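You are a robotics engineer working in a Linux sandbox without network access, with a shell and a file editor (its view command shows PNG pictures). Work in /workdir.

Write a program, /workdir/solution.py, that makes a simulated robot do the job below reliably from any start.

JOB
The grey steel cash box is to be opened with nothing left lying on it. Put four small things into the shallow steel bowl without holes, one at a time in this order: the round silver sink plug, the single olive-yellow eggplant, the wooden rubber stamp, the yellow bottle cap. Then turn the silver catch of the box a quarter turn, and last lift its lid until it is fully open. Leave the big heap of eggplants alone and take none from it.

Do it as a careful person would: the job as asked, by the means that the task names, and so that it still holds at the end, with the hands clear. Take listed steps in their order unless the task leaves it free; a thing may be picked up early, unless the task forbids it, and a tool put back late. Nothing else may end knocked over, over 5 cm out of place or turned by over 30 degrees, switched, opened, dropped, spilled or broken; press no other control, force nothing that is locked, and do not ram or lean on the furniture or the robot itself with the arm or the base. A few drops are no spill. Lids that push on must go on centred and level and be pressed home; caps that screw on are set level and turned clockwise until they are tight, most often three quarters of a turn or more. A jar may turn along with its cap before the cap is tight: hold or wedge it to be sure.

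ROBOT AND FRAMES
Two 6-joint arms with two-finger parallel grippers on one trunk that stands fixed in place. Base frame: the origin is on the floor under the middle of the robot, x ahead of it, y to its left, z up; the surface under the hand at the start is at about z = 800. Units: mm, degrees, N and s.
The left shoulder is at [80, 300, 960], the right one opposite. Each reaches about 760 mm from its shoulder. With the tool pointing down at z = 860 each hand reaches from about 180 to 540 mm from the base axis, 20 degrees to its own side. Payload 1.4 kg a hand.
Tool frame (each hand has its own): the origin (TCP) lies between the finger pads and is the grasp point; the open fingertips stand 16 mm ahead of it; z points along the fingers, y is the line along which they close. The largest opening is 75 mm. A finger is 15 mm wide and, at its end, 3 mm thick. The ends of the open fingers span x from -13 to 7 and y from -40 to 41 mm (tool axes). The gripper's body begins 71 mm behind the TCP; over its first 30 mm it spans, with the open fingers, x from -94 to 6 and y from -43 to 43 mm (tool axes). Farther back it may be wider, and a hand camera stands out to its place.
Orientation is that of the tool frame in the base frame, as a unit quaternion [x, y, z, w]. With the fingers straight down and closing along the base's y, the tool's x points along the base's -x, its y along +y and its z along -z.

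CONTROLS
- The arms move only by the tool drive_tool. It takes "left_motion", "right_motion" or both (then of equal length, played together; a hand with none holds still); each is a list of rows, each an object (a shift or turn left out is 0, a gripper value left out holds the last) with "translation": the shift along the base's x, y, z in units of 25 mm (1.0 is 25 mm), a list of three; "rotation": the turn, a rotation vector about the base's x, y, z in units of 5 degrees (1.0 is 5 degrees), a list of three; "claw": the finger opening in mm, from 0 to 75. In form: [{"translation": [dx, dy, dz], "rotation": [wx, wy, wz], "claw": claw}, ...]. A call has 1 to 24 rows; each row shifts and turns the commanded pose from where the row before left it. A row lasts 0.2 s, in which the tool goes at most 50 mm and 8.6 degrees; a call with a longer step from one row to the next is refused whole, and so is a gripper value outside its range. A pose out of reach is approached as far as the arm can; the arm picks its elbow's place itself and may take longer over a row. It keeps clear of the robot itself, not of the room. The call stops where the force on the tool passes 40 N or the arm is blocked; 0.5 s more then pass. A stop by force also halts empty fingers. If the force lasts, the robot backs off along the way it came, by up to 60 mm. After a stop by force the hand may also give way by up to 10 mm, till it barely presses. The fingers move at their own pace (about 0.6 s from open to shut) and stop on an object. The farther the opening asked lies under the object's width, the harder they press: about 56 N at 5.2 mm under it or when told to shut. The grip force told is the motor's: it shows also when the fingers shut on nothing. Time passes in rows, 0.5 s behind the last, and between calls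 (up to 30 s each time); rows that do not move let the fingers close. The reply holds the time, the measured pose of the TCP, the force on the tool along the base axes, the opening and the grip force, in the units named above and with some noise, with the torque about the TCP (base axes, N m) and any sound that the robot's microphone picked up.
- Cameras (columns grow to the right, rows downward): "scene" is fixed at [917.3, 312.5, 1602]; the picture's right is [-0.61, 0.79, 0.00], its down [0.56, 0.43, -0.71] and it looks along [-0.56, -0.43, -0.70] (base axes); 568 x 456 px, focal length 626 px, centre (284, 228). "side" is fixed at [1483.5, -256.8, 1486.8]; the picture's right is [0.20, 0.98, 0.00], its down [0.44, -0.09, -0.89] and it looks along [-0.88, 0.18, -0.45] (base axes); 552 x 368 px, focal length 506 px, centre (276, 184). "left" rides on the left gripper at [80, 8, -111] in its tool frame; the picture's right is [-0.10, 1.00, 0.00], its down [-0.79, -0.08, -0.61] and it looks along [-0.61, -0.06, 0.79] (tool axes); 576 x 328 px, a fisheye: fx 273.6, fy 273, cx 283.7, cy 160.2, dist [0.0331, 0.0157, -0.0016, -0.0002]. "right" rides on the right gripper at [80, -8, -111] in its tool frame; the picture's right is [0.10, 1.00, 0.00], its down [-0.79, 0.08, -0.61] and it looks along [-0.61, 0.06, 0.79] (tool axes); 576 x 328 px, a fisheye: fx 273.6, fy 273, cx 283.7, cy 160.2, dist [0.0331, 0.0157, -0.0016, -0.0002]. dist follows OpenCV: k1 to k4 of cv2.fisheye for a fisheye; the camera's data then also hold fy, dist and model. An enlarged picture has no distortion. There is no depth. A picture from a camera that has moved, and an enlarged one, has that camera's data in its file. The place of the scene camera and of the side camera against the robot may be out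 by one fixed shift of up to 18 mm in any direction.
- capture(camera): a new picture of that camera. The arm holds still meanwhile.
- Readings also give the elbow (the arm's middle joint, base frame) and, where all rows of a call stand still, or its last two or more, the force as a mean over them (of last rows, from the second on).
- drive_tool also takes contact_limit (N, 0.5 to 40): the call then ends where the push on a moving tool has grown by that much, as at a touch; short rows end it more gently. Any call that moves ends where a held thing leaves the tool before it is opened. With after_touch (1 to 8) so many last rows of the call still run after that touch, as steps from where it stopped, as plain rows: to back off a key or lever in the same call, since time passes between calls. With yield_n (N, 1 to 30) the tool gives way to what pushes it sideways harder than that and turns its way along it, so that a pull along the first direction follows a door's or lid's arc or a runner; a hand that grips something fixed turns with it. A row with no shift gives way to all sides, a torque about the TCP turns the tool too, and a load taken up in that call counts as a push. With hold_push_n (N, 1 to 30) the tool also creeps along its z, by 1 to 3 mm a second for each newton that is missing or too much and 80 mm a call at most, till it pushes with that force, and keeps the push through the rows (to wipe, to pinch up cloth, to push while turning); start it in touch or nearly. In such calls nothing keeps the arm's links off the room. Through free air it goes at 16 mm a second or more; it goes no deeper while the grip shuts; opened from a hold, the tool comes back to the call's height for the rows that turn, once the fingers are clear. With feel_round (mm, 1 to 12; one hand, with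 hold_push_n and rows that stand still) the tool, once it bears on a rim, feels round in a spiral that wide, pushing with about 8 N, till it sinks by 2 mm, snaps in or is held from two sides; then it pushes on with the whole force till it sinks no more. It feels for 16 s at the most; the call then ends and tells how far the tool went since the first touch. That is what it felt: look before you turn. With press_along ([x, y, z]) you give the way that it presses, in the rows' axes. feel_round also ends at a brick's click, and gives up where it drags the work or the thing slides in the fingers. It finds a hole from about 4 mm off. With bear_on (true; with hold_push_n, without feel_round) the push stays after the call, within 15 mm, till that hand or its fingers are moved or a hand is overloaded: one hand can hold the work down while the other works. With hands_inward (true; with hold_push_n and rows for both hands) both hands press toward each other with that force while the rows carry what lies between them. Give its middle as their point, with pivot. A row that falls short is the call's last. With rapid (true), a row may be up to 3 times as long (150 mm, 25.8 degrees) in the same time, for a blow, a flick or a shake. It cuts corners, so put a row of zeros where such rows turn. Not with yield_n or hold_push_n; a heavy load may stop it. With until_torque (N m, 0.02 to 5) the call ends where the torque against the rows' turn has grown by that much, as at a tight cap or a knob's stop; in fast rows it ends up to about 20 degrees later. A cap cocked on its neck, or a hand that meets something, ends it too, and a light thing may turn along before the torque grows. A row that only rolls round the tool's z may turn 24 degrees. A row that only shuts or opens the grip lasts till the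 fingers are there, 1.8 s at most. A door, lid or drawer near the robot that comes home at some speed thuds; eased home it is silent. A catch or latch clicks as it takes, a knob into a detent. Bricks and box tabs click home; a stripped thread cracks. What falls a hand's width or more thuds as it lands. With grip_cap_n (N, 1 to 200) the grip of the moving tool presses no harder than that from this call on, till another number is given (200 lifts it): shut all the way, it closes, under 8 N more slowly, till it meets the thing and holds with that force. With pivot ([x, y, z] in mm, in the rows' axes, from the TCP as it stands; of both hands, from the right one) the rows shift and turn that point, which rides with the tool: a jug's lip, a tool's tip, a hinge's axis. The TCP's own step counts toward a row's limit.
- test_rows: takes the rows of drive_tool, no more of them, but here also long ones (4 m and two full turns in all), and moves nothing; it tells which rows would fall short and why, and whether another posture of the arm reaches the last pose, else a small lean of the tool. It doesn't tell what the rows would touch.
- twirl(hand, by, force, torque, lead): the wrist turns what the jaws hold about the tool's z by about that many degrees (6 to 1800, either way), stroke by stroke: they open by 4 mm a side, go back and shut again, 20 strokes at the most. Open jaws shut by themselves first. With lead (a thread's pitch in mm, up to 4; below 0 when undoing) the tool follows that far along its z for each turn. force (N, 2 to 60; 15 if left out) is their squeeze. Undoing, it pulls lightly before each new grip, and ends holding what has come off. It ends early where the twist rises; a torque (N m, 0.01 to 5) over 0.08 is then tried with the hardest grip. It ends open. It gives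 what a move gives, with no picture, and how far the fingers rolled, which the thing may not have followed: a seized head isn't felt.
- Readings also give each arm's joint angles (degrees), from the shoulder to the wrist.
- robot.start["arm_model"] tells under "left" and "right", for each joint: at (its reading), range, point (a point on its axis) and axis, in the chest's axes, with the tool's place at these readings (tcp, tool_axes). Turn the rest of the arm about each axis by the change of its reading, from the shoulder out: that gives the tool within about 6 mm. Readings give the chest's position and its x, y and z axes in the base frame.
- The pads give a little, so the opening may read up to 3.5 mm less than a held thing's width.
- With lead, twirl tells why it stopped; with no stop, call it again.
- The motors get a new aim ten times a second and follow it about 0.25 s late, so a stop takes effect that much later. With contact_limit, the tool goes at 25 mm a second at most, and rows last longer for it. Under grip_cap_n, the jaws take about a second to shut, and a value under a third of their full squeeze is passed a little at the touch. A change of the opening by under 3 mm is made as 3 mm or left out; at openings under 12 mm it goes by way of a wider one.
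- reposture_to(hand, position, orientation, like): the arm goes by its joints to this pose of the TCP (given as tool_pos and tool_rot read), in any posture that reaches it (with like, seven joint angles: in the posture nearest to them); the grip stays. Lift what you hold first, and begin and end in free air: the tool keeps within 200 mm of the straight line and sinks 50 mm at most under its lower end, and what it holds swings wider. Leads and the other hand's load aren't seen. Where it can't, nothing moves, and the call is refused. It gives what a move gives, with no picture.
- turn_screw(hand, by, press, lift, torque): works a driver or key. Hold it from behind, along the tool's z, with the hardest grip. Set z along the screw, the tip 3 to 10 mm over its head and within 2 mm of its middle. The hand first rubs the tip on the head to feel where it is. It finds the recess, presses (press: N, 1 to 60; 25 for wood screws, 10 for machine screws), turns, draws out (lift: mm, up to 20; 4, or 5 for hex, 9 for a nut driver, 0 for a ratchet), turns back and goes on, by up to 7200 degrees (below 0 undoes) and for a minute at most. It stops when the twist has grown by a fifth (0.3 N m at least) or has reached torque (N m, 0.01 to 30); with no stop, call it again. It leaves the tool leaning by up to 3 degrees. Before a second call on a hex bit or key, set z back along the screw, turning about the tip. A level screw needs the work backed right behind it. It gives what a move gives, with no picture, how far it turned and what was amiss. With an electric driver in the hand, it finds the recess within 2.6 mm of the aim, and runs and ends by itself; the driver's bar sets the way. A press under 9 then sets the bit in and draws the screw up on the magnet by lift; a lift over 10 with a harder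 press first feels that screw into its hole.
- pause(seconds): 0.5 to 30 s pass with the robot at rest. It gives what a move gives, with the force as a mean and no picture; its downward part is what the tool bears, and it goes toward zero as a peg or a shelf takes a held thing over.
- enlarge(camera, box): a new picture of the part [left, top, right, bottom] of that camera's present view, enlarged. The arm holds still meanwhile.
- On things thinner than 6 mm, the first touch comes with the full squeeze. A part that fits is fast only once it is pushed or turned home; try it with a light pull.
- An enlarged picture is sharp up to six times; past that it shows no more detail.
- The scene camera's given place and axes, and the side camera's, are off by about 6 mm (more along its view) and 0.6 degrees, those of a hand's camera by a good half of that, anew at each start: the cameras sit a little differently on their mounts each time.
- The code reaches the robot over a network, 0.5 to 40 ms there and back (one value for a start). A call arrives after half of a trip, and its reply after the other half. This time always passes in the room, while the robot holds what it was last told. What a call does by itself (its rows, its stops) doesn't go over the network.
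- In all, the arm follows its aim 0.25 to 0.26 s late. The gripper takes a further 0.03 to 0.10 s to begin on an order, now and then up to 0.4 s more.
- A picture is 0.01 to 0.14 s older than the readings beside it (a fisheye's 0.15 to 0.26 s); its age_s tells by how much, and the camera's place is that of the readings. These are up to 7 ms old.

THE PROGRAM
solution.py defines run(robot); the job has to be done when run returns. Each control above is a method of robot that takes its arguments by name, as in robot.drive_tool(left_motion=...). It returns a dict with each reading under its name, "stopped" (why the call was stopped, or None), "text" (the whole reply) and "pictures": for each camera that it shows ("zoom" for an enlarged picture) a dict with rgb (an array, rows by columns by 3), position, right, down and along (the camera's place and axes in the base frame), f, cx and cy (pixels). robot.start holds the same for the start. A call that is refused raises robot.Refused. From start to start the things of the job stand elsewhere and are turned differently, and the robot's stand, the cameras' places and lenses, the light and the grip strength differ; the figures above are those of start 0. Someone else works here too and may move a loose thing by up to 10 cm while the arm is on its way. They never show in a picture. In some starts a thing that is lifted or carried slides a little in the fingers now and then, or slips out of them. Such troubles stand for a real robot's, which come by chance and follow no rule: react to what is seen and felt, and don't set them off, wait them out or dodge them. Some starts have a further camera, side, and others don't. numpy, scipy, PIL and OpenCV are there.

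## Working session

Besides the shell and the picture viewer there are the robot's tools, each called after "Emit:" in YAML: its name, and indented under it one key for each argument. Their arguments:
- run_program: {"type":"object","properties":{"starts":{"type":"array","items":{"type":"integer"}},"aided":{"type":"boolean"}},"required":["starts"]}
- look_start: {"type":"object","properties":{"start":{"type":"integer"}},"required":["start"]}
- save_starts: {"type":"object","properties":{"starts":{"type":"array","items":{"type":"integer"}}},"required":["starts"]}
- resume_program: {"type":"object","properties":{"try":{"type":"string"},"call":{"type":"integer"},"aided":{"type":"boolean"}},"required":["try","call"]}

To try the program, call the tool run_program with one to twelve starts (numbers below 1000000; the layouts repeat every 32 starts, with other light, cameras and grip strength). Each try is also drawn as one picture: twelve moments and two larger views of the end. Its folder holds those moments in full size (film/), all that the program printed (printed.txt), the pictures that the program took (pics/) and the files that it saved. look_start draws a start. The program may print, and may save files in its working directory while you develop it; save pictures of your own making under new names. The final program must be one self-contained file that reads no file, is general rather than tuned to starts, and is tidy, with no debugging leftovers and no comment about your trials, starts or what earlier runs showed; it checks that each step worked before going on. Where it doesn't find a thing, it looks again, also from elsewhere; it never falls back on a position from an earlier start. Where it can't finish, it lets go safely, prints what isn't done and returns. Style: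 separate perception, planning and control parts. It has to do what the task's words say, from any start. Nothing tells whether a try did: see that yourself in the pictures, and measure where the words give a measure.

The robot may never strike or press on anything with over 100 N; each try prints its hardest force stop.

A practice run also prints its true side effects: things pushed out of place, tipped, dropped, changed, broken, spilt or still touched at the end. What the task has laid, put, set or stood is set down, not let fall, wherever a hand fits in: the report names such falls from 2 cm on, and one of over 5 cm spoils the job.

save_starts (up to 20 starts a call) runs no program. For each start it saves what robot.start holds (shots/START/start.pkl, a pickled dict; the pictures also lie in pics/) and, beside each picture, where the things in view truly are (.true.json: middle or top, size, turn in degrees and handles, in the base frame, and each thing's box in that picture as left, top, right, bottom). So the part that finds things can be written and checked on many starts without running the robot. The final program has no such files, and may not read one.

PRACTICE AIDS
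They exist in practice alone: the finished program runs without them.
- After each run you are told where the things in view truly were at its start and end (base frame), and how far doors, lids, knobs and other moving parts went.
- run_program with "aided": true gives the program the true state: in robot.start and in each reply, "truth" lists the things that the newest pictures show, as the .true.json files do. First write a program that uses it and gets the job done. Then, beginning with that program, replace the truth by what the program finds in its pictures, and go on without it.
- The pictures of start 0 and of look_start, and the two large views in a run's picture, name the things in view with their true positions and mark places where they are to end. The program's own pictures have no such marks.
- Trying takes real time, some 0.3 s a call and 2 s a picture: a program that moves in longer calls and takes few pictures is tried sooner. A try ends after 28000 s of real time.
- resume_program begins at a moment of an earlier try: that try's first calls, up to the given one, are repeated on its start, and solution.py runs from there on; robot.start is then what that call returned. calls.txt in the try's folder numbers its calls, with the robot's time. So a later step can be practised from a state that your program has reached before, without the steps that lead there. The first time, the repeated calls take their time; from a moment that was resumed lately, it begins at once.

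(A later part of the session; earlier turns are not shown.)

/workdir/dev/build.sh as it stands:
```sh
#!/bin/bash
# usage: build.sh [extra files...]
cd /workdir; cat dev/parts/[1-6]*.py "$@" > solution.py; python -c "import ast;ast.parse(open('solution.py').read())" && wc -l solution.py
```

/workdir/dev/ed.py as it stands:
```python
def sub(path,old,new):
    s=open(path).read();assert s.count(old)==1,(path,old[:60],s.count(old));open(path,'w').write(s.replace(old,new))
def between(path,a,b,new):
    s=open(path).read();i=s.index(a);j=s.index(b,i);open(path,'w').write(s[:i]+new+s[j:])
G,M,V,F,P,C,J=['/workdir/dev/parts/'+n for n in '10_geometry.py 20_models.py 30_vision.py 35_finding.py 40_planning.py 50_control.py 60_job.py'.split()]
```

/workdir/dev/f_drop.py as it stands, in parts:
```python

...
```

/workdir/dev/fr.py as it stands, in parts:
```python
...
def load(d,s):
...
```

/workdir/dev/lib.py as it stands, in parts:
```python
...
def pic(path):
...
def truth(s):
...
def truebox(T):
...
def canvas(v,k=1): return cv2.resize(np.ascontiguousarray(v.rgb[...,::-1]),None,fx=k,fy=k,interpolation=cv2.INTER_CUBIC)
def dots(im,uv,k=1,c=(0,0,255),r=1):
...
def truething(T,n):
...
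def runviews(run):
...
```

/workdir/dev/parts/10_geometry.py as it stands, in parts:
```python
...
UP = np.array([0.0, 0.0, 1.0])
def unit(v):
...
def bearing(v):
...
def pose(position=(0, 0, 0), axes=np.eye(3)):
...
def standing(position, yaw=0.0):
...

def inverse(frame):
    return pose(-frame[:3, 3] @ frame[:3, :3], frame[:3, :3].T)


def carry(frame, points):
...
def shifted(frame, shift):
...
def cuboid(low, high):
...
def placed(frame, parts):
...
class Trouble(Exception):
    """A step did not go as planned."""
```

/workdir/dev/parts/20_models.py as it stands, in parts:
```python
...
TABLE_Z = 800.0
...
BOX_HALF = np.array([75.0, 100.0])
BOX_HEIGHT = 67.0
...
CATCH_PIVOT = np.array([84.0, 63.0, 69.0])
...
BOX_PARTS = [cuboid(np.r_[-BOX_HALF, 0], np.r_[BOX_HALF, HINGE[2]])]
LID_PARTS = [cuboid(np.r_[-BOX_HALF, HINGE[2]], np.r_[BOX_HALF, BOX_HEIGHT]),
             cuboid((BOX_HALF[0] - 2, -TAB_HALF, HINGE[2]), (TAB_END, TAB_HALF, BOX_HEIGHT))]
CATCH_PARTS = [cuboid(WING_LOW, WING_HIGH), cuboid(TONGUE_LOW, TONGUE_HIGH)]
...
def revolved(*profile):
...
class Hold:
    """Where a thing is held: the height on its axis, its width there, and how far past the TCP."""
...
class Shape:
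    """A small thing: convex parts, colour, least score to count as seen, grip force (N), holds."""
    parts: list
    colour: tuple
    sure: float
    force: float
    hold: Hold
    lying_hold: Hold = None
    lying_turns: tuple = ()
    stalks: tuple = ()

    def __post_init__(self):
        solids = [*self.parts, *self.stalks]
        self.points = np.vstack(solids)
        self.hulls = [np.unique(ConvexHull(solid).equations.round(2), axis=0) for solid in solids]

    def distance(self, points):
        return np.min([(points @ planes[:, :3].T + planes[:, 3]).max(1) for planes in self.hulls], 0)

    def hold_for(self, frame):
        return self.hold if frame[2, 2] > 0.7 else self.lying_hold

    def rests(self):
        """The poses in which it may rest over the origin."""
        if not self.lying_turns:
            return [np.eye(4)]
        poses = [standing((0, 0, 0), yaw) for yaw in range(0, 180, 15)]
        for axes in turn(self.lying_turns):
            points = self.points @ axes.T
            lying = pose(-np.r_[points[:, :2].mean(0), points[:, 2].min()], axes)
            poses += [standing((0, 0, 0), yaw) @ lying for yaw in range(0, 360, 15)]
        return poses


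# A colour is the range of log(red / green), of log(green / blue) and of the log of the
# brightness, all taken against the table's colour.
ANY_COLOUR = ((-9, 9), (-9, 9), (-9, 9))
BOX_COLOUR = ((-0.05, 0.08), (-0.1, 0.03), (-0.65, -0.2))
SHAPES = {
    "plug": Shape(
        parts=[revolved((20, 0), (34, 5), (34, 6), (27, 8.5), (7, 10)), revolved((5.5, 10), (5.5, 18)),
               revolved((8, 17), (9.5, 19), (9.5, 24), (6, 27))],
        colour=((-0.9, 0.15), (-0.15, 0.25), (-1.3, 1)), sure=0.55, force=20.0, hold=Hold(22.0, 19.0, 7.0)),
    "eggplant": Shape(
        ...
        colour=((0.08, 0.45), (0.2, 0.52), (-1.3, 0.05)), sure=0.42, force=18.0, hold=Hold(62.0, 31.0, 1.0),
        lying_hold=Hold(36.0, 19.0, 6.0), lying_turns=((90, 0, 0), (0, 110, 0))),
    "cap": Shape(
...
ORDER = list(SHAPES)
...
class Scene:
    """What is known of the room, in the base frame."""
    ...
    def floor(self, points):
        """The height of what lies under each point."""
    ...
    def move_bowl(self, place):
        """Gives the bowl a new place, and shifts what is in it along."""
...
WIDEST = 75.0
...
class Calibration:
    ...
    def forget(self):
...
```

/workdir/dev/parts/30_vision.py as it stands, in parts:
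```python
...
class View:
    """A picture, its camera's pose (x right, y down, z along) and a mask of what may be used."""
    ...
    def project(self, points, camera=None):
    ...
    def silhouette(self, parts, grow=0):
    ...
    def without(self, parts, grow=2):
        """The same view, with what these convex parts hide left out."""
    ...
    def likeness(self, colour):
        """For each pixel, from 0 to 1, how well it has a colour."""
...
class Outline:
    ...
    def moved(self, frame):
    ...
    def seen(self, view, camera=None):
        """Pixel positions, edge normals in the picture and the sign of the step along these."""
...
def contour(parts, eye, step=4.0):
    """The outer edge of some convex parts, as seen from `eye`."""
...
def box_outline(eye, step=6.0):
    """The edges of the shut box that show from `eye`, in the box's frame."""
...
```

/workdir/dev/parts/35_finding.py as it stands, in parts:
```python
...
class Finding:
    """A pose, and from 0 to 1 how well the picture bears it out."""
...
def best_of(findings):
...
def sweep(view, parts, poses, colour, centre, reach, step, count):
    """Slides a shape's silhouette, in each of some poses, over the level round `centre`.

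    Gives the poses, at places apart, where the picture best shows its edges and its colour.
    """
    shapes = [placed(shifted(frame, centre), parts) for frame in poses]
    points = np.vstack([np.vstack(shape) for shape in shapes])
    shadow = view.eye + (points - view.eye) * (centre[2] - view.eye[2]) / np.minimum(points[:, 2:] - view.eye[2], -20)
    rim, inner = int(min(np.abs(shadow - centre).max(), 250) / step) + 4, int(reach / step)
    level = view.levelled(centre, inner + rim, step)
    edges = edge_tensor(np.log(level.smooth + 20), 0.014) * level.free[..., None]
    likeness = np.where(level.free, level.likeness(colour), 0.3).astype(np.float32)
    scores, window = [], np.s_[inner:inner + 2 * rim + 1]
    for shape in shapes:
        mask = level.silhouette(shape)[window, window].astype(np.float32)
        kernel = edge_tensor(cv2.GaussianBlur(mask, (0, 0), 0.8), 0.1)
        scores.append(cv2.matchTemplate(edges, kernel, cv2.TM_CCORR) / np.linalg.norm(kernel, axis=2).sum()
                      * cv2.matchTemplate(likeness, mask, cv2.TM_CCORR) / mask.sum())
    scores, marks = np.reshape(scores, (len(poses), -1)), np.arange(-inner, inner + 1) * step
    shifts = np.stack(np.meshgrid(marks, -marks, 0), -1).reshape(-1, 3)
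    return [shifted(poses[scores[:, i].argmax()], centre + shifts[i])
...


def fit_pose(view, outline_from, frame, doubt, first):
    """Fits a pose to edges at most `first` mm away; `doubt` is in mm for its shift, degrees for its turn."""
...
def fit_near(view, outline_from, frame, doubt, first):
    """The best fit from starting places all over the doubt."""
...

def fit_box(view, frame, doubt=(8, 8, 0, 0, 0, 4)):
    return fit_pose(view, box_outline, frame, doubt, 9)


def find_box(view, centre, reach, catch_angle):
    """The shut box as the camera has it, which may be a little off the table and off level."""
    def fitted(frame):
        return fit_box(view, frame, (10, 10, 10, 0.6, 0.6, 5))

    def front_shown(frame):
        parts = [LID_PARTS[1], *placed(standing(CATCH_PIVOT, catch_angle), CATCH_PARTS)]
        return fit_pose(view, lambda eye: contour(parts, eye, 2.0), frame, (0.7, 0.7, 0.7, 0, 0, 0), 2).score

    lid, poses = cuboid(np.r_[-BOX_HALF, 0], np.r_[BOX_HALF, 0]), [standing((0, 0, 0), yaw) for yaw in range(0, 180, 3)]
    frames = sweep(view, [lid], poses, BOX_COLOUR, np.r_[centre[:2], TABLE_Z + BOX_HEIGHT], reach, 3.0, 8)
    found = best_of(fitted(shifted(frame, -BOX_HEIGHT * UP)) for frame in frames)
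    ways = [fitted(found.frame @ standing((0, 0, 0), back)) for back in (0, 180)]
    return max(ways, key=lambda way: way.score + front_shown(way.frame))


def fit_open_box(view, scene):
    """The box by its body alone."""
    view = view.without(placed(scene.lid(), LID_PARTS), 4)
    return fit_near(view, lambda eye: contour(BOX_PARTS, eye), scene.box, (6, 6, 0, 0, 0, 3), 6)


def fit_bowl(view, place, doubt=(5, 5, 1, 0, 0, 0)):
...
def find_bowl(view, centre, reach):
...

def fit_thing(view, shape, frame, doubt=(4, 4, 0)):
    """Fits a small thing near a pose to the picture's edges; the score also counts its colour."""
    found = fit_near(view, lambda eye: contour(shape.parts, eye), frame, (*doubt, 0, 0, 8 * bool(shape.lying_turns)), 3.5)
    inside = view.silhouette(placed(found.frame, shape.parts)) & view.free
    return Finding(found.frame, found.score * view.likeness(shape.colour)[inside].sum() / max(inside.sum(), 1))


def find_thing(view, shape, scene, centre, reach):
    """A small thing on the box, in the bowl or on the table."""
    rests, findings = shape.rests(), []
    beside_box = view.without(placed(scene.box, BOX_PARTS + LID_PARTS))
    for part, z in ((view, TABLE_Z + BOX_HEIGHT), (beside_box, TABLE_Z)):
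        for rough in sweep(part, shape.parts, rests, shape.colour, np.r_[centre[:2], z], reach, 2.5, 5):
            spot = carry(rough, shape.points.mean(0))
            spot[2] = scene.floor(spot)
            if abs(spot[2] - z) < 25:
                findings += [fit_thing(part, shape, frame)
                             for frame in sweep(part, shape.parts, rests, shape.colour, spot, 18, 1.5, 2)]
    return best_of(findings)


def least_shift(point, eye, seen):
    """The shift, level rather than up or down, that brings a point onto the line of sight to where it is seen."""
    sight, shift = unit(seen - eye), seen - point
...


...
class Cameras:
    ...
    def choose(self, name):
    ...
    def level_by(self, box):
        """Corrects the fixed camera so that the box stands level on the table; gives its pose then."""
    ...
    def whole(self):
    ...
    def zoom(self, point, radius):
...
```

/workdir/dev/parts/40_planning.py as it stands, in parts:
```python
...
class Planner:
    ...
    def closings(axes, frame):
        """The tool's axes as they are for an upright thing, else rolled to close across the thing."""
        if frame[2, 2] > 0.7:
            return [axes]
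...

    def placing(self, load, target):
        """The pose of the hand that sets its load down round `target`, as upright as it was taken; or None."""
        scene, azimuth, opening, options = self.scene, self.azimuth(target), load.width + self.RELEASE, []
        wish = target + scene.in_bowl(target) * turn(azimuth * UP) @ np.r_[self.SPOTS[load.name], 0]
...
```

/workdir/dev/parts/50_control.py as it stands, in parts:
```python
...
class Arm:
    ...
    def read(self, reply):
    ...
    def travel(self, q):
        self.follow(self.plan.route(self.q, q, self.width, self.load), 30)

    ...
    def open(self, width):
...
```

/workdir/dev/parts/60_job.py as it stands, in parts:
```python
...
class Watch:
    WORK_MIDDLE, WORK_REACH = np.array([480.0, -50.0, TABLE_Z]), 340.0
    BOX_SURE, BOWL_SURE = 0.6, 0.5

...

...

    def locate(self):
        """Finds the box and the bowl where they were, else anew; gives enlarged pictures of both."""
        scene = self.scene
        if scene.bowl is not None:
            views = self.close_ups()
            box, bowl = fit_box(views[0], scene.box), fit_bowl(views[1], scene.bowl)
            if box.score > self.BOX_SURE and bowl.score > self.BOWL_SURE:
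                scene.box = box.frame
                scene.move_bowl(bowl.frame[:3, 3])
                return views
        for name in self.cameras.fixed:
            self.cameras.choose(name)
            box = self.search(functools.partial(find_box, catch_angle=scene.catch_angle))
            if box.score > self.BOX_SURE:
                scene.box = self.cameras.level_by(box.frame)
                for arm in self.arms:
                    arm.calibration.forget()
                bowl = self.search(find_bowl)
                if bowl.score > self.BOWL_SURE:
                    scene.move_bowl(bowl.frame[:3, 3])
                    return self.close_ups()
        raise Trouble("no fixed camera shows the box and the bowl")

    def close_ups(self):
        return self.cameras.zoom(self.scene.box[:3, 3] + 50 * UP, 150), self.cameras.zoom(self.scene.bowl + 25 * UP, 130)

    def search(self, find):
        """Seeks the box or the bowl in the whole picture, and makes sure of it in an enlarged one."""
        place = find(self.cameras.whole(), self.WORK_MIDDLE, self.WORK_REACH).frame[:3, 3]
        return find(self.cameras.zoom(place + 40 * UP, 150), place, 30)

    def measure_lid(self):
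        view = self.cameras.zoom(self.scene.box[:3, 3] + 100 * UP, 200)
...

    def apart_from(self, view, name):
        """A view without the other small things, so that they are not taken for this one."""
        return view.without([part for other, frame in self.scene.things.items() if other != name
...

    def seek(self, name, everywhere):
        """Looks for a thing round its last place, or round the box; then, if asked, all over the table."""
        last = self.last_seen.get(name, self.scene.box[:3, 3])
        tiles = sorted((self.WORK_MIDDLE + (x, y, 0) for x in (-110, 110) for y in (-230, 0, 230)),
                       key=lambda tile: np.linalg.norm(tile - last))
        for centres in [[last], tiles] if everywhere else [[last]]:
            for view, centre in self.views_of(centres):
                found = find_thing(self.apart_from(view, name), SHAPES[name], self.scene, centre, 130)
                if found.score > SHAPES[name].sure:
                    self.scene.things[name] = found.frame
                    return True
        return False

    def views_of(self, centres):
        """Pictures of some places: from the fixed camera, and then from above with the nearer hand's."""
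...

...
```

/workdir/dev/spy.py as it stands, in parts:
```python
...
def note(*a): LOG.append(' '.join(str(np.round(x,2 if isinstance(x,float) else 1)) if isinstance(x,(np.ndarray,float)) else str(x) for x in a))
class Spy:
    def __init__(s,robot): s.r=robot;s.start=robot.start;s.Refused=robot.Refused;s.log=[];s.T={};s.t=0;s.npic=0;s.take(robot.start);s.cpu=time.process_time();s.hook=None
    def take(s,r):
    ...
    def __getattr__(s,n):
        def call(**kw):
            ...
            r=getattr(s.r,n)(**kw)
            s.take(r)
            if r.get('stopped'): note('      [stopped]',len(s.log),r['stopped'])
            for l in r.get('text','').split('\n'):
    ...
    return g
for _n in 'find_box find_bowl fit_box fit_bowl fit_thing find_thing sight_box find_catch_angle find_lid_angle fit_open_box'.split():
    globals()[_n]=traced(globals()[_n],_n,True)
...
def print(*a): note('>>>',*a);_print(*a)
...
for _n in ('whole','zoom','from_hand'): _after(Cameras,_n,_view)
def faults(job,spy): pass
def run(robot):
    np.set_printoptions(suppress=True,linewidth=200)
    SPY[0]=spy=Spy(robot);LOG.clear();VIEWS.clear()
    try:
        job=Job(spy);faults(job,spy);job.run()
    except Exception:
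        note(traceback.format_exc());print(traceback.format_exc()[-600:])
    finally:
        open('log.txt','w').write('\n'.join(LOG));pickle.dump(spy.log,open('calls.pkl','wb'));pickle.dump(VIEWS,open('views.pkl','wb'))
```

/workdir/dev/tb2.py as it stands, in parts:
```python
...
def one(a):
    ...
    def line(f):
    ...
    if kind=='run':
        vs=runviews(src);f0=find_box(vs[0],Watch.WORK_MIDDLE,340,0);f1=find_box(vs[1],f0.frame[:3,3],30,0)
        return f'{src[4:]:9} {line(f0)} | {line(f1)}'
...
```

```bash
cd /workdir; cat > /tmp/a.py <<'E'
exec(open('/workdir/dev/lib.py').read())
import re
num=lambda s:np.array([float(x) for x in s.split()])
cases=[]
for f in sorted(glob.glob('runs/016*/log.txt')):
    run=f.split('/')[1];L=open(f).read();vs=None
    for kind,pat in (('first',r'find_thing v(\d+) plug .* => \[([^]]*)\]'),('hover',r'fit_thing v(\d+) plug \[([^]]*)\] \(4'),('bowl',r'fit_thing v(\d+) plug \[([^]]*80\d\.\d)\] =>')):
        m=re.search(pat,L)
        if m:
            vs=vs or runviews(run);cases.append((kind,vs[int(m[1])],pose(num(m[2])),truething(truth(int(run.split('start')[1])),'plug')))
vs=runviews('015_start4')
S=SHAPES['plug']
for prof in (((20,0),(34,5),(34,6),(27,8.5),(7,10)),((33,0),(34,1),(34,4.5),(27,8.5),(7,10)),((32,0),(34,2),(34,5),(27,8.5),(7,10)),((31,1),(34,3),(34,5),(27,8.5),(7,10)),((32,0),(33.5,1),(33.5,5),(27,8),(7,10))):
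    sh=Shape(parts=[revolved(*prof),*S.parts[1:]],colour=S.colour,sure=.5,force=1,hold=S.hold,lying_turns=((138,0,0),))
    R=collections.defaultdict(list)
    for kind,v,fr,tr in cases:
        f=fit_thing(v,sh,fr,(4,4,1.5 if kind=='hover' else 0));d=f.frame[:3,3]-tr[:3,3];u=unit((v.eye-tr[:3,3])*[1,1,0])
        R[kind].append((f.score,d@u if kind!='bowl' else 0,d[2] if kind!='bowl' else 0))
    print(prof,{k:np.round(np.mean(x,0),2).tolist() for k,x in R.items()})
    sc=Scene(box=truebox(truth(4)),bowl=np.array([520,-200,800.]))
    out=[]
    for i in (15,16,17,21):
        f=best_of(fit_thing(vs[i],sh,fr) for fr in sweep(vs[i],sh.parts,sh.rests()[12:],sh.colour,np.array([457,-77,800.]),18,1.5,2));out.append(f'{np.round(carry(f.frame,[0,0,13.5]))} {bearing(f.frame[:3,2]):.0f} {f.score:.2f}')
    print('   ',*out)
E
python /tmp/a.py
```

```text
((20, 0), (34, 5), (34, 6), (27, 8.5), (7, 10)) {'first': [0.79, -2.19, 0.5], 'hover': [0.9, 0.87, -0.26], 'bowl': [0.74, 0.0, 0.0]}
    [449. -86. 817.] 87 0.78 [456. -84. 817.] 17 0.69 [451. -82. 817.] 88 0.69 [450. -82. 817.] 86 0.76
((33, 0), (34, 1), (34, 4.5), (27, 8.5), (7, 10)) {'first': [0.65, -3.64, 0.5], 'hover': [0.83, -1.06, -0.19], 'bowl': [0.74, 0.0, 0.0]}
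    [450. -82. 816.] 87 0.79 [456. -82. 816.] 25 0.79 [454. -81. 816.] 51 0.77 [450. -82. 816.] 87 0.82
((32, 0), (34, 2), (34, 5), (27, 8.5), (7, 10)) {'first': [0.62, -3.34, 0.5], 'hover': [0.86, -0.64, -0.34], 'bowl': [0.7, 0.0, 0.0]}
    [450. -82. 816.] 87 0.82 [456. -82. 816.] 26 0.79 [454. -82. 816.] 52 0.76 [450. -82. 816.] 87 0.83
((31, 1), (34, 3), (34, 5), (27, 8.5), (7, 10)) {'first': [0.7, -3.73, 0.5], 'hover': [0.89, 0.09, 0.17], 'bowl': [0.65, 0.0, 0.0]}
    [451. -82. 816.] 97 0.71 [457. -84. 816.] 16 0.68 [454. -82. 816.] 53 0.72 [450. -82. 816.] 86 0.71
((32, 0), (33.5, 1), (33.5, 5), (27, 8), (7, 10)) {'first': [0.64, -3.87, 0.5], 'hover': [0.8, -0.04, 0.76], 'bowl': [0.62, 0.0, 0.0]}
    [450. -82. 816.] 88 0.78 [456. -82. 816.] 29 0.75 [451. -81. 816.] 87 0.68 [450. -82. 816.] 88 0.79
```

```bash
cd /workdir; cp -r dev/parts dev/parts_old3; cat > /tmp/e.py <<'E'
exec(open('/workdir/dev/ed.py').read())
# models
sub(M,'''    lying_turns: tuple = ()
    stalks''','''    lying_turns: tuple = ()
    yaws: tuple = (0,)
    stalks''')
between(M,'    def rests(self):','\n\n# A colour','''    def rests(self):
        """The poses in which it may rest over the origin: the upright ones, and those for each way to lie."""
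        yield [standing((0, 0, 0), yaw) for yaw in self.yaws]
        for axes in map(turn, self.lying_turns):
            points = self.points @ axes.T
            lying = pose(-np.r_[points[:, :2].mean(0), points[:, 2].min()], axes)
            yield [standing((0, 0, 0), yaw) @ lying for yaw in range(0, 360, 15)]
''')
sub(M,'''hold=Hold(22.0, 19.0, 7.0)),''','''hold=Hold(22.0, 19.0, 7.0),
        lying_hold=Hold(5.5, 68.0, 3.0), lying_turns=((138, 0, 0), (110, 0, 0))),''')
sub(M,'''lying_turns=((90, 0, 0), (0, 110, 0))),''','''lying_turns=((90, 0, 0), (0, 110, 0)), yaws=tuple(range(0, 180, 15))),''')
sub(M,'''        return self.hold if frame[2, 2] > 0.7 else self.lying_hold''','''        return self.hold if upright(frame) else self.lying_hold''')
sub(G,'''def inverse(frame):''','''def upright(frame):
    return frame[2, 2] > 0.7


def inverse(frame):''')
sub(P,'if frame[2, 2] > 0.7:','if upright(frame):')
sub(P,'load.width + self.RELEASE, []','min(load.width + self.RELEASE, WIDEST), []')
# finding
sub(F,'''        scores.append(cv2.matchTemplate(edges, kernel, cv2.TM_CCORR) / np.linalg.norm(kernel, axis=2).sum()
                      * cv2.matchTemplate(likeness, mask, cv2.TM_CCORR) / mask.sum())''',
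'''        scores.append(cv2.matchTemplate(edges, kernel, cv2.TM_CCORR) * cv2.matchTemplate(likeness, mask, cv2.TM_CCORR)
                      / max(np.linalg.norm(kernel, axis=2).sum() * mask.sum(), 1))''')
between(F,'def fit_box(','def fit_open_box','''def fit_box(view, frame, doubt=(8, 8, 0, 0, 0, 4)):
    return best_of(fit_pose(view, box_outline, frame, doubt, first) for first in (9, 2))


def find_box(view, centre, reach):
    """The shut box, either way round, as the camera has it: maybe a little off the table and off level."""
    lid, poses = cuboid(np.r_[-BOX_HALF, 0], np.r_[BOX_HALF, 0]), [standing((0, 0, 0), yaw) for yaw in range(0, 180, 3)]
    frames = sweep(view, [lid], poses, BOX_COLOUR, np.r_[centre[:2], TABLE_Z + BOX_HEIGHT], reach, 3.0, 8)
    return best_of(fit_box(view, shifted(frame, -BOX_HEIGHT * UP), (10, 10, 10, 0.6, 0.6, 5)) for frame in frames)


def face_box(view, frame, catch_angle):
    """The box fitted closely, and turned the way round in which its tab and its catch are seen."""
    front = [LID_PARTS[1], *placed(standing(CATCH_PIVOT, catch_angle), CATCH_PARTS)]

    def front_shown(way):
        return fit_pose(view, lambda eye: contour(front, eye, 2.0), way.frame, (0.7, 0.7, 0.7, 0, 0, 0), 2).score

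    ways = [fit_box(view, frame @ standing((0, 0, 0), back), (3, 3, 3, 0.3, 0.3, 1)) for back in (0, 180)]
    return max(ways, key=lambda way: way.score + front_shown(way))


''')
between(F,'def fit_thing(','def least_shift','''def fit_thing(view, shape, frame, doubt=(4, 4, 0)):
    """Fits a small thing near a pose to the picture's edges; the score also counts its colour."""
    tilt = 0 if upright(frame) else 2
    found = fit_near(view, lambda eye: contour(shape.parts, eye), frame, (*doubt, tilt, tilt, 8), 3.5)
    inside = view.silhouette(placed(found.frame, shape.parts)) & view.free
    return Finding(found.frame, found.score * view.likeness(shape.colour)[inside].sum() / max(inside.sum(), 1))


def find_thing(view, shape, scene, centre, reach):
    """A small thing on the box, in the bowl or on the table; in doubt, an upright one."""
    beside_box, findings = view.without(placed(scene.box, BOX_PARTS + LID_PARTS)), [Finding()]
    for rests, (part, z) in itertools.product(shape.rests(), ((view, TABLE_Z + BOX_HEIGHT), (beside_box, TABLE_Z))):
        for rough in sweep(part, shape.parts, rests, shape.colour, np.r_[centre[:2], z], reach, 2.5, 5):
            spot = carry(rough, shape.points.mean(0))
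            spot[2] = scene.floor(spot)
            if abs(spot[2] - z) < 25:
                for frame in sweep(part, shape.parts, rests, shape.colour, spot, 18, 1.5, 2):
                    found = fit_thing(part, shape, frame)
                    findings.append(Finding(found.frame, found.score * (1 if upright(frame) else 0.92)))
    return best_of(findings)


''')
sub(F,'findings = view.without(placed(scene.box, BOX_PARTS + LID_PARTS)), [Finding()]','findings = view.without(placed(scene.box, BOX_PARTS + LID_PARTS)), []')
# watch
sub(J,'BOX_SURE, BOWL_SURE = 0.6, 0.5','BOX_FOUND, BOX_UNMOVED, BOWL_SURE = 0.48, 0.6, 0.5')
between(J,'    def locate(self):','    def measure_lid','''    def locate(self):
        """Finds the box and the bowl where they were, else anew; gives enlarged pictures of both."""
        scene, cameras = self.scene, self.cameras
        if scene.bowl is not None:
            views = self.close_ups()
            box, bowl = fit_box(self.apart_from(views[0]), scene.box), fit_bowl(views[1], scene.bowl)
            if box.score > self.BOX_UNMOVED and bowl.score > self.BOWL_SURE:
                scene.box = box.frame
                scene.move_bowl(bowl.frame[:3, 3])
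                return views
        for name in cameras.fixed:
            cameras.choose(name)
            rough = find_box(cameras.whole(), self.WORK_MIDDLE, self.WORK_REACH).frame
            box = face_box(cameras.zoom(rough[:3, 3] + 50 * UP, 150), rough, scene.catch_angle)
            if box.score > self.BOX_FOUND:
                scene.box = cameras.level_by(box.frame)
                for arm in self.arms:
                    arm.calibration.forget()
                rough = find_bowl(cameras.whole(), self.WORK_MIDDLE, self.WORK_REACH).frame
                bowl = fit_bowl(cameras.zoom(rough[:3, 3] + 25 * UP, 130), rough[:3, 3])
                if bowl.score > self.BOWL_SURE:
                    scene.move_bowl(bowl.frame[:3, 3])
                    return self.close_ups()
        raise Trouble("no fixed camera shows the box and the bowl")

    def close_ups(self):
        return self.cameras.zoom(self.scene.box[:3, 3] + 50 * UP, 150), self.cameras.zoom(self.scene.bowl + 25 * UP, 130)

''')
sub(J,'''    def apart_from(self, view, name):
        """A view without the other small things, so that they are not taken for this one."""''','''    def apart_from(self, view, name=None):
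        """A view without the small things, all but the one named."""''')
between(J,'    def seek(self','    def views_of','''    def seek(self, name, everywhere):
        """Looks for a thing round its last place or the box, then all over the table, till it is clearly seen."""
        shape, last, best = SHAPES[name], self.last_seen.get(name, self.scene.box[:3, 3]), Finding()
        tiles = sorted((self.WORK_MIDDLE + (x, y, 0) for x in (-110, 110) for y in (-230, 0, 230) if everywhere),
                       key=lambda tile: np.linalg.norm(tile - last))
        for view, centre in itertools.chain(self.views_of([last]), self.views_of(tiles)):
            best = best_of([best, find_thing(self.apart_from(view, name), shape, self.scene, centre, 130)])
            if best.score > shape.sure + 0.12:
                break
        if best.score > shape.sure:
            self.scene.things[name] = best.frame
        return name in self.scene.things

''')
sub(C,'self.width, self.load), 30)','self.width, self.load), 20 if self.load else 30)')
E
python /tmp/e.py
sed -i 's/find_box(vs\[0\],Watch.WORK_MIDDLE,340,0);f1=find_box(vs\[1\],f0.frame\[:3,3\],30,0)/find_box(vs[0],Watch.WORK_MIDDLE,340);f1=face_box(vs[1],f0.frame,0)/; s/340,0)/340)/g' dev/tb2.py; python dev/tb2.py run
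```

```text
start0    [2. 3. 8.] [  -0.4    0.3 -180. ] 0.83 | [2. 3. 8.] [-0.   0.6 -0.1] 0.85
start1    [ 5.  2. 19.] [ -0.3   0.3 179.8] 0.80 | [ 5.  1. 19.] [-0.2 -0.1 -0.2] 0.82
start100  [ 3.  1. -3.] [   0.4    0.6 -179.7] 0.75 | [ 2.  2. -3.] [ 0.5 -0.1  0.2] 0.70
start102  [ 7.  4. -4.] [  0.1   0.4 179.8] 0.71 | [ 7.  4. -5.] [-0.3 -0.  -0.2] 0.81
start104  [ 1. -8. 16.] [  0.3  -0.8 179.5] 0.81 | [-1. -8. 16.] [ 0.4  0.3 -0.6] 0.85
start106  [ 6. -1. 17.] [   0.2    0.1 -179.7] 0.76 | [ 5.  0. 18.] [ 0.1 -0.3  0.4] 0.80
start108  [ 9. -4.  8.] [   1.1    0.3 -179.9] 0.76 | [ 9. -3.  8.] [ 0.1 -0.8  0.1] 0.69
start110  [ 8.  2. 11.] [ -0.8   0.1 179.5] 0.86 | [ 9.  3. 11.] [-0.1 -0.6 -0.4] 0.86
start112  [-11.  -5.  -2.] [ -0.2  -0.1 179.4] 0.77 | [-12.  -4.  -3.] [ 0.1 -0.3 -0.6] 0.69
start114  [ -6. -14.   4.] [  -0.2   -0.6 -179.8] 0.72 | [ -6. -13.   4.] [-0.5  0.1  0.1] 0.64
start116  [ -2. -10.   4.] [   0.4   -0.  -179.7] 0.90 | [-3. -9.  4.] [-0.2 -0.2  0.4] 0.80
start118  [ -9. -14.  12.] [  0.3   0.7 179.5] 0.76 | [ -9. -12.  12.] [-0.6 -0.  -0.2] 0.78
start120  [ 1. -4. 11.] [  0.6   0.7 179.2] 0.79 | [ 0. -4. 11.] [-0.4  0.1 -0.4] 0.82
start122  [-8.  0. 14.] [  1.1   0.1 179.5] 0.73 | [-8. -0. 14.] [-0.1  1.  -0.5] 0.78
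start3    [ 9. 14. -2.] [  -0.3    0.2 -179.5] 0.68 | [ 9. 13. -2.] [0.1 0.1 0.4] 0.70
start4    [ 5. -4. -1.] [  -0.4    0.1 -180. ] 0.80 | [ 5. -4. -2.] [ 0.1  0.5 -0.1] 0.84
start5    [ -4. -10.  -2.] [ -1.4   0.  179.9] 0.89 | [-4. -9. -4.] [-0.1 -1.  -0.1] 0.79
start6    [ 6. -2. 10.] [  -0.     0.3 -180. ] 0.69 | [ 6. -2. 10.] [ 0.1  0.2 -0.1] 0.74
start131  [ 5. -3.  5.] [  0.3  -0.2 179.4] 0.66 | [ 4. -2.  5.] [ 0.2  0.1 -0.5] 0.73
start133  [-3. -8.  3.] [ -0.4   0.3 180. ] 0.72 | [-3. -8.  3.] [-0.3 -0.3 -0.2] 0.64
start135  [-5. -4.  3.] [  0.5   0.4 179.8] 0.67 | [-6. -3.  4.] [-0.1  0.4 -0.1] 0.71
start137  [-6. -3. 10.] [ -0.5   0.2 179.9] 0.88 | [-6. -2. 10.] [-0.2 -0.2 -0.2] 0.79
start139  [21. 13.  8.] [   0.     1.4 -179.3] 0.74 | [21. 13.  9.] [1.  0.3 0.7] 0.77
start141  [  1. -15.   7.] [   0.6   -0.2 -179.3] 0.89 | [  1. -14.   7.] [-0.1 -0.5  0.7] 0.82
start143  [-7. -6. -6.] [  0.7   0.1 179.6] 0.70 | [-8. -6. -6.] [-0.1  0.5 -0.4] 0.72
start145  [ 2.  3. 21.] [  -0.     0.2 -179.7] 0.80 | [ 2.  3. 21.] [0.2 0.2 0.3] 0.89
start147  [ 6.  9. -1.] [  1.   -1.  179.7] 0.70 | [ 6.  9. -1.] [ 1.   0.8 -0.1] 0.74
start149  [10.  2.  5.] [   0.8    0.1 -179.3] 0.81 | [10.  3.  4.] [ 0.1 -0.3  0.6] 0.70
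start151  [ 1. -0.  3.] [  -0.7   -0.7 -179.8] 0.68 | [ 0. -1.  3.] [-0.6  0.5  0.1] 0.72
start153  [-12.  -9.   8.] [  0.4  -0.8 180. ] 0.76 | [-12. -10.   8.] [ 0.6  0.5 -0. ] 0.82
```

```bash
cd /workdir; cat > /tmp/e.py <<'E'
exec(open('/workdir/dev/ed.py').read())
sub(F,'''    return best_of(fit_box(view, shifted(frame, -BOX_HEIGHT * UP), (10, 10, 10, 0.6, 0.6, 5)) for frame in frames)''','''    return best_of(fit_box(view, frame @ standing(-BOX_HEIGHT * UP, back), (10, 10, 10, 0.6, 0.6, 5))
                   for frame in frames for back in (0, 180))''')
sub(F,'"""The shut box, either way round, as the camera has it: maybe a little off the table and off level."""','"""The shut box as the camera has it, which may be a little off the table and off level."""')
E
python /tmp/e.py; time python dev/tb2.py scene | awk '{printf "%s: %s/%s  ", $2, $(NF-2), $NF} END {print ""}'
cat > /tmp/a.py <<'E'
exec(open('/workdir/dev/lib.py').read())
import re
num=lambda s:np.array([float(x) for x in s.split()])
for f in sorted(glob.glob('runs/01[456]*/log.txt')):
    run=f.split('/')[1];L=open(f).read();vs=runviews(run)
    m=re.findall(r'find_bowl v(\d+) .* => \[([^]]*)\].* s (\S+)',L)
    if len(m)<2: continue
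    r=fit_bowl(vs[int(m[1][0])],num(m[0][1]))
    print(run[9:],m[0][2],m[1][2],f'{r.score:.2f} {np.linalg.norm(r.frame[:3,3]-num(m[1][1])):.1f}',end=' | ')
E
python /tmp/a.py
```

```text
0: 0.89/0.43  1: 0.87/0.50  2: 0.80/0.44  3: 0.69/0.41  4: 0.87/0.57  5: 0.89/0.43  6: 0.79/0.39  7: 0.80/0.29  8: 0.80/0.45  9: 0.61/0.47  10: 0.86/0.39  11: 0.77/0.39  12: 0.77/0.45  13: 0.70/0.37  14: 0.82/0.37  15: 0.87/0.61  16: 0.75/0.41  17: 0.87/0.49  18: 0.76/0.35  19: 0.75/0.45  20: 0.75/0.32  21: 0.87/0.44  22: 0.91/0.25  23: 0.79/0.53  24: 0.78/0.44  25: 0.85/0.35  26: 0.85/0.39  27: 0.76/0.22  28: 0.56/0.31  29: 0.93/0.38  30: 0.88/0.45  31: 0.62/0.55  
100 0.88 0.87 0.88 0.1 | 102 0.85 0.88 0.88 0.1 | 104 0.94 0.82 0.83 0.6 | 106 0.88 0.80 0.80 0.2 | 108 0.88 0.88 0.88 0.2 | 110 0.93 0.83 0.83 0.3 | 112 0.88 0.88 0.88 0.1 | 114 0.90 0.83 0.83 0.1 | 116 0.89 0.82 0.84 0.6 | 118 0.90 0.84 0.84 0.4 | 120 0.91 0.86 0.87 0.2 | 122 0.92 0.75 0.77 1.0 | 3 0.88 0.86 0.86 0.1 | 4 0.89 0.72 0.76 0.8 | 5 0.88 0.82 0.85 0.7 | 6 0.93 0.83 0.85 0.7 | 131 0.86 0.84 0.85 0.1 | 135 0.91 0.87 0.87 0.1 | 137 0.87 0.84 0.84 0.1 | 139 0.85 0.81 0.81 0.1 | 141 0.84 0.89 0.90 0.3 | 143 0.95 0.89 0.89 0.3 | 145 0.95 0.88 0.88 0.2 | 147 0.94 0.87 0.87 0.0 | 149 0.86 0.83 0.82 0.2 | 151 0.89 0.86 0.85 3.7 | 153 0.94 0.88 0.88 0.2 | 
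real	0m19.135s
user	0m37.200s
sys	0m0.443s
```

```bash
cd /workdir; cat > /tmp/a.py <<'E'
exec(open('/workdir/dev/lib.py').read())
from multiprocessing import Pool
cv2.setNumThreads(1)
def col(v,f):
    m=v.silhouette(placed(f.frame,LID_PARTS))&v.free
    return v.likeness(BOX_COLOUR)[m].sum()/max(m.sum(),1)
def one(a):
    s,src=a;tb=truebox(truth(s));v=View(pic(src)) if src.endswith('png') else runviews(src)[0]
    f0=find_box(v,Watch.WORK_MIDDLE,340);w=v.without(placed(tb,BOX_PARTS+LID_PARTS),3);f2=find_box(w,Watch.WORK_MIDDLE,340)
    im=canvas(v)
    for f,c in ((f0,(0,0,255)),(f2,(255,0,0))): dots(im,v.project(box_outline(carry(inverse(f.frame),v.eye)).moved(f.frame).points),1,c)
    return f'{s}: {f0.score:.2f}*{col(v,f0):.2f} / {f2.score:.2f}*{col(w,f2):.2f}'+('!' if np.linalg.norm(f0.frame[:3,3]-tb[:3,3])>35 else ''),im
if __name__=='__main__':
  with Pool(2) as p:
    for k in ('scene','side'):
        R=p.map(one,[(s,f) for s in range(32) for f in glob.glob(f'shots/{s}/pics/*{k}.png')])
        print(k,' | '.join(r[0] for r in R))
        if k=='scene': cv2.imwrite('/tmp/o.png',np.vstack([np.hstack([R[i][1] for i in row]) for row in ((9,28),(31,15))]))
E
python /tmp/a.py
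```

```text
scene 0: 0.89*0.73 / 0.43*0.55 | 1: 0.87*0.68 / 0.50*0.46 | 2: 0.80*0.74 / 0.44*0.66 | 3: 0.69*0.73 / 0.41*0.58 | 4: 0.87*0.76 / 0.57*0.36 | 5: 0.89*0.77 / 0.43*0.62 | 6: 0.79*0.72 / 0.39*0.64 | 7: 0.80*0.74 / 0.29*0.54 | 8: 0.80*0.76 / 0.45*0.46 | 9: 0.61*0.70 / 0.47*0.35 | 10: 0.86*0.70 / 0.39*0.65 | 11: 0.77*0.75 / 0.39*0.69 | 12: 0.77*0.76 / 0.45*0.53 | 13: 0.70*0.68 / 0.37*0.43 | 14: 0.82*0.75 / 0.37*0.57 | 15: 0.87*0.75 / 0.61*0.49 | 16: 0.75*0.76 / 0.41*0.66 | 17: 0.87*0.71 / 0.49*0.47 | 18: 0.76*0.68 / 0.35*0.43 | 19: 0.75*0.76 / 0.45*0.35 | 20: 0.75*0.68 / 0.32*0.36 | 21: 0.87*0.77 / 0.44*0.68 | 22: 0.91*0.78 / 0.25*0.42 | 23: 0.79*0.75 / 0.53*0.65 | 24: 0.78*0.76 / 0.44*0.54 | 25: 0.85*0.78 / 0.35*0.64 | 26: 0.85*0.74 / 0.39*0.52 | 27: 0.76*0.75 / 0.22*0.49 | 28: 0.56*0.70 / 0.31*0.47 | 29: 0.93*0.78 / 0.38*0.43 | 30: 0.88*0.76 / 0.45*0.72 | 31: 0.62*0.62 / 0.55*0.67
side 0: 0.67*0.69 / 0.40*0.68 | 1: 0.80*0.75 / 0.42*0.93 | 2: 0.91*0.76 / 0.49*0.35 | 3: 0.70*0.69 / 0.32*0.62 | 4: 0.91*0.72 / 0.40*0.46 | 5: 0.57*0.55 / 0.25*0.42 | 6: 0.71*0.72 / 0.52*0.50 | 7: 0.60*0.64 / 0.38*0.38 | 8: 0.58*0.70 / 0.39*0.67 | 9: 0.68*0.66 / 0.31*0.46 | 10: 0.79*0.72 / 0.54*0.82 | 11: 0.78*0.75 / 0.56*0.38 | 12: 0.51*0.69 / 0.32*0.58 | 13: 0.89*0.73 / 0.45*0.43 | 14: 0.79*0.70 / 0.28*0.75 | 15: 0.43*0.46 / 0.35*0.40! | 16: 0.70*0.75 / 0.19*0.53 | 17: 0.76*0.73 / 0.30*0.87 | 18: 0.65*0.65 / 0.35*0.55 | 19: 0.43*0.47 / 0.40*0.43! | 20: 0.52*0.59 / 0.46*0.33 | 21: 0.67*0.65 / 0.30*0.56 | 22: 0.75*0.67 / 0.37*0.61 | 23: 0.78*0.73 / 0.39*0.55 | 24: 0.84*0.75 / 0.33*0.53 | 25: 0.73*0.63 / 0.37*0.42 | 26: 0.66*0.72 / 0.48*0.30 | 27: 0.64*0.68 / 0.29*0.72 | 28: 0.78*0.75 / 0.31*0.58 | 29: 0.78*0.68 / 0.24*0.55 | 30: 0.83*0.78 / 0.35*0.94 | 31: 0.68*0.67 / 0.40*0.39
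```

View /tmp/o.png

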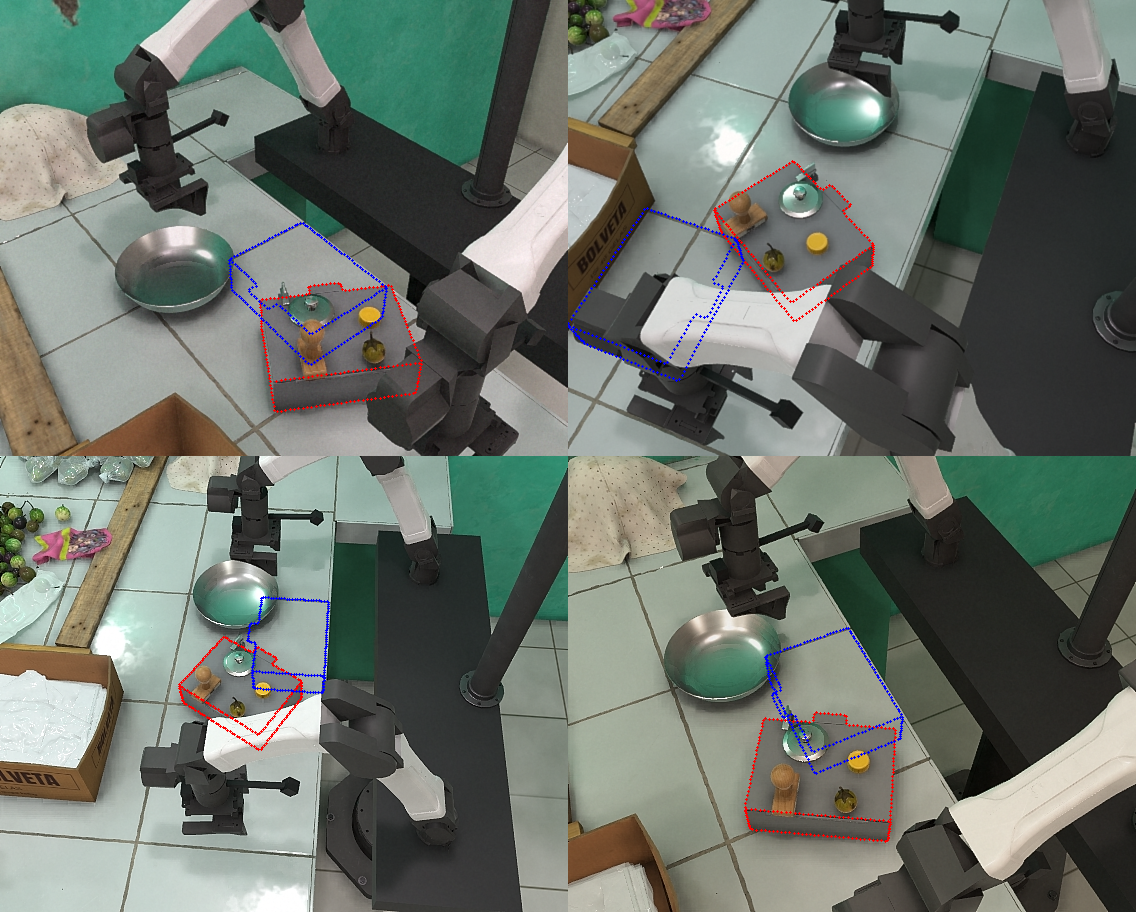

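```bash
cd /workdir; python - <<'E'
exec(open('/workdir/dev/ed.py').read())
S='/workdir/dev/spy.py'
sub(S,"s.hook=None","s.hook=None;s.after=None")
sub(S,"            s.take(r)\n","            if s.after: r=s.after(r);s.after=None\n            s.take(r)\n")
sub(S,"'find_box find_bowl","'find_box face_box find_bowl")
open('/workdir/dev/f_drop.py','w').write('''
def faults(job,spy):
    """two things are let slip once, at a random moment of the carry"""
    rng=np.random.default_rng(int(abs(spy.start['right_tool_pos'][0]*1000+spy.start['left_tool_pos'][1]*77)))
    todo=set(rng.choice(ORDER,2,replace=False))
    def hook(n,kw):
        a=job.worker
        if n=='drive_tool' and a.load and a.load.name in todo and len(kw.get('right_motion',[]))>11:
            todo.discard(a.load.name);rows=[dict(r) for r in kw['right_motion']];k=int(rng.integers(0,len(rows)-4))
            note('!!! drop',a.load.name,'row',k,'of',len(rows))
            rows=rows[:k+2];rows[k]['claw']=a.load.width+14
            spy.after=lambda r: dict(r,stopped='injected slip')
            return dict(kw,right_motion=rows+[{},{'claw':0.0},{},{}])
    spy.hook=hook
''')
E
dev/build.sh dev/spy.py dev/f_drop.py
```

```text
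1789 solution.py
```

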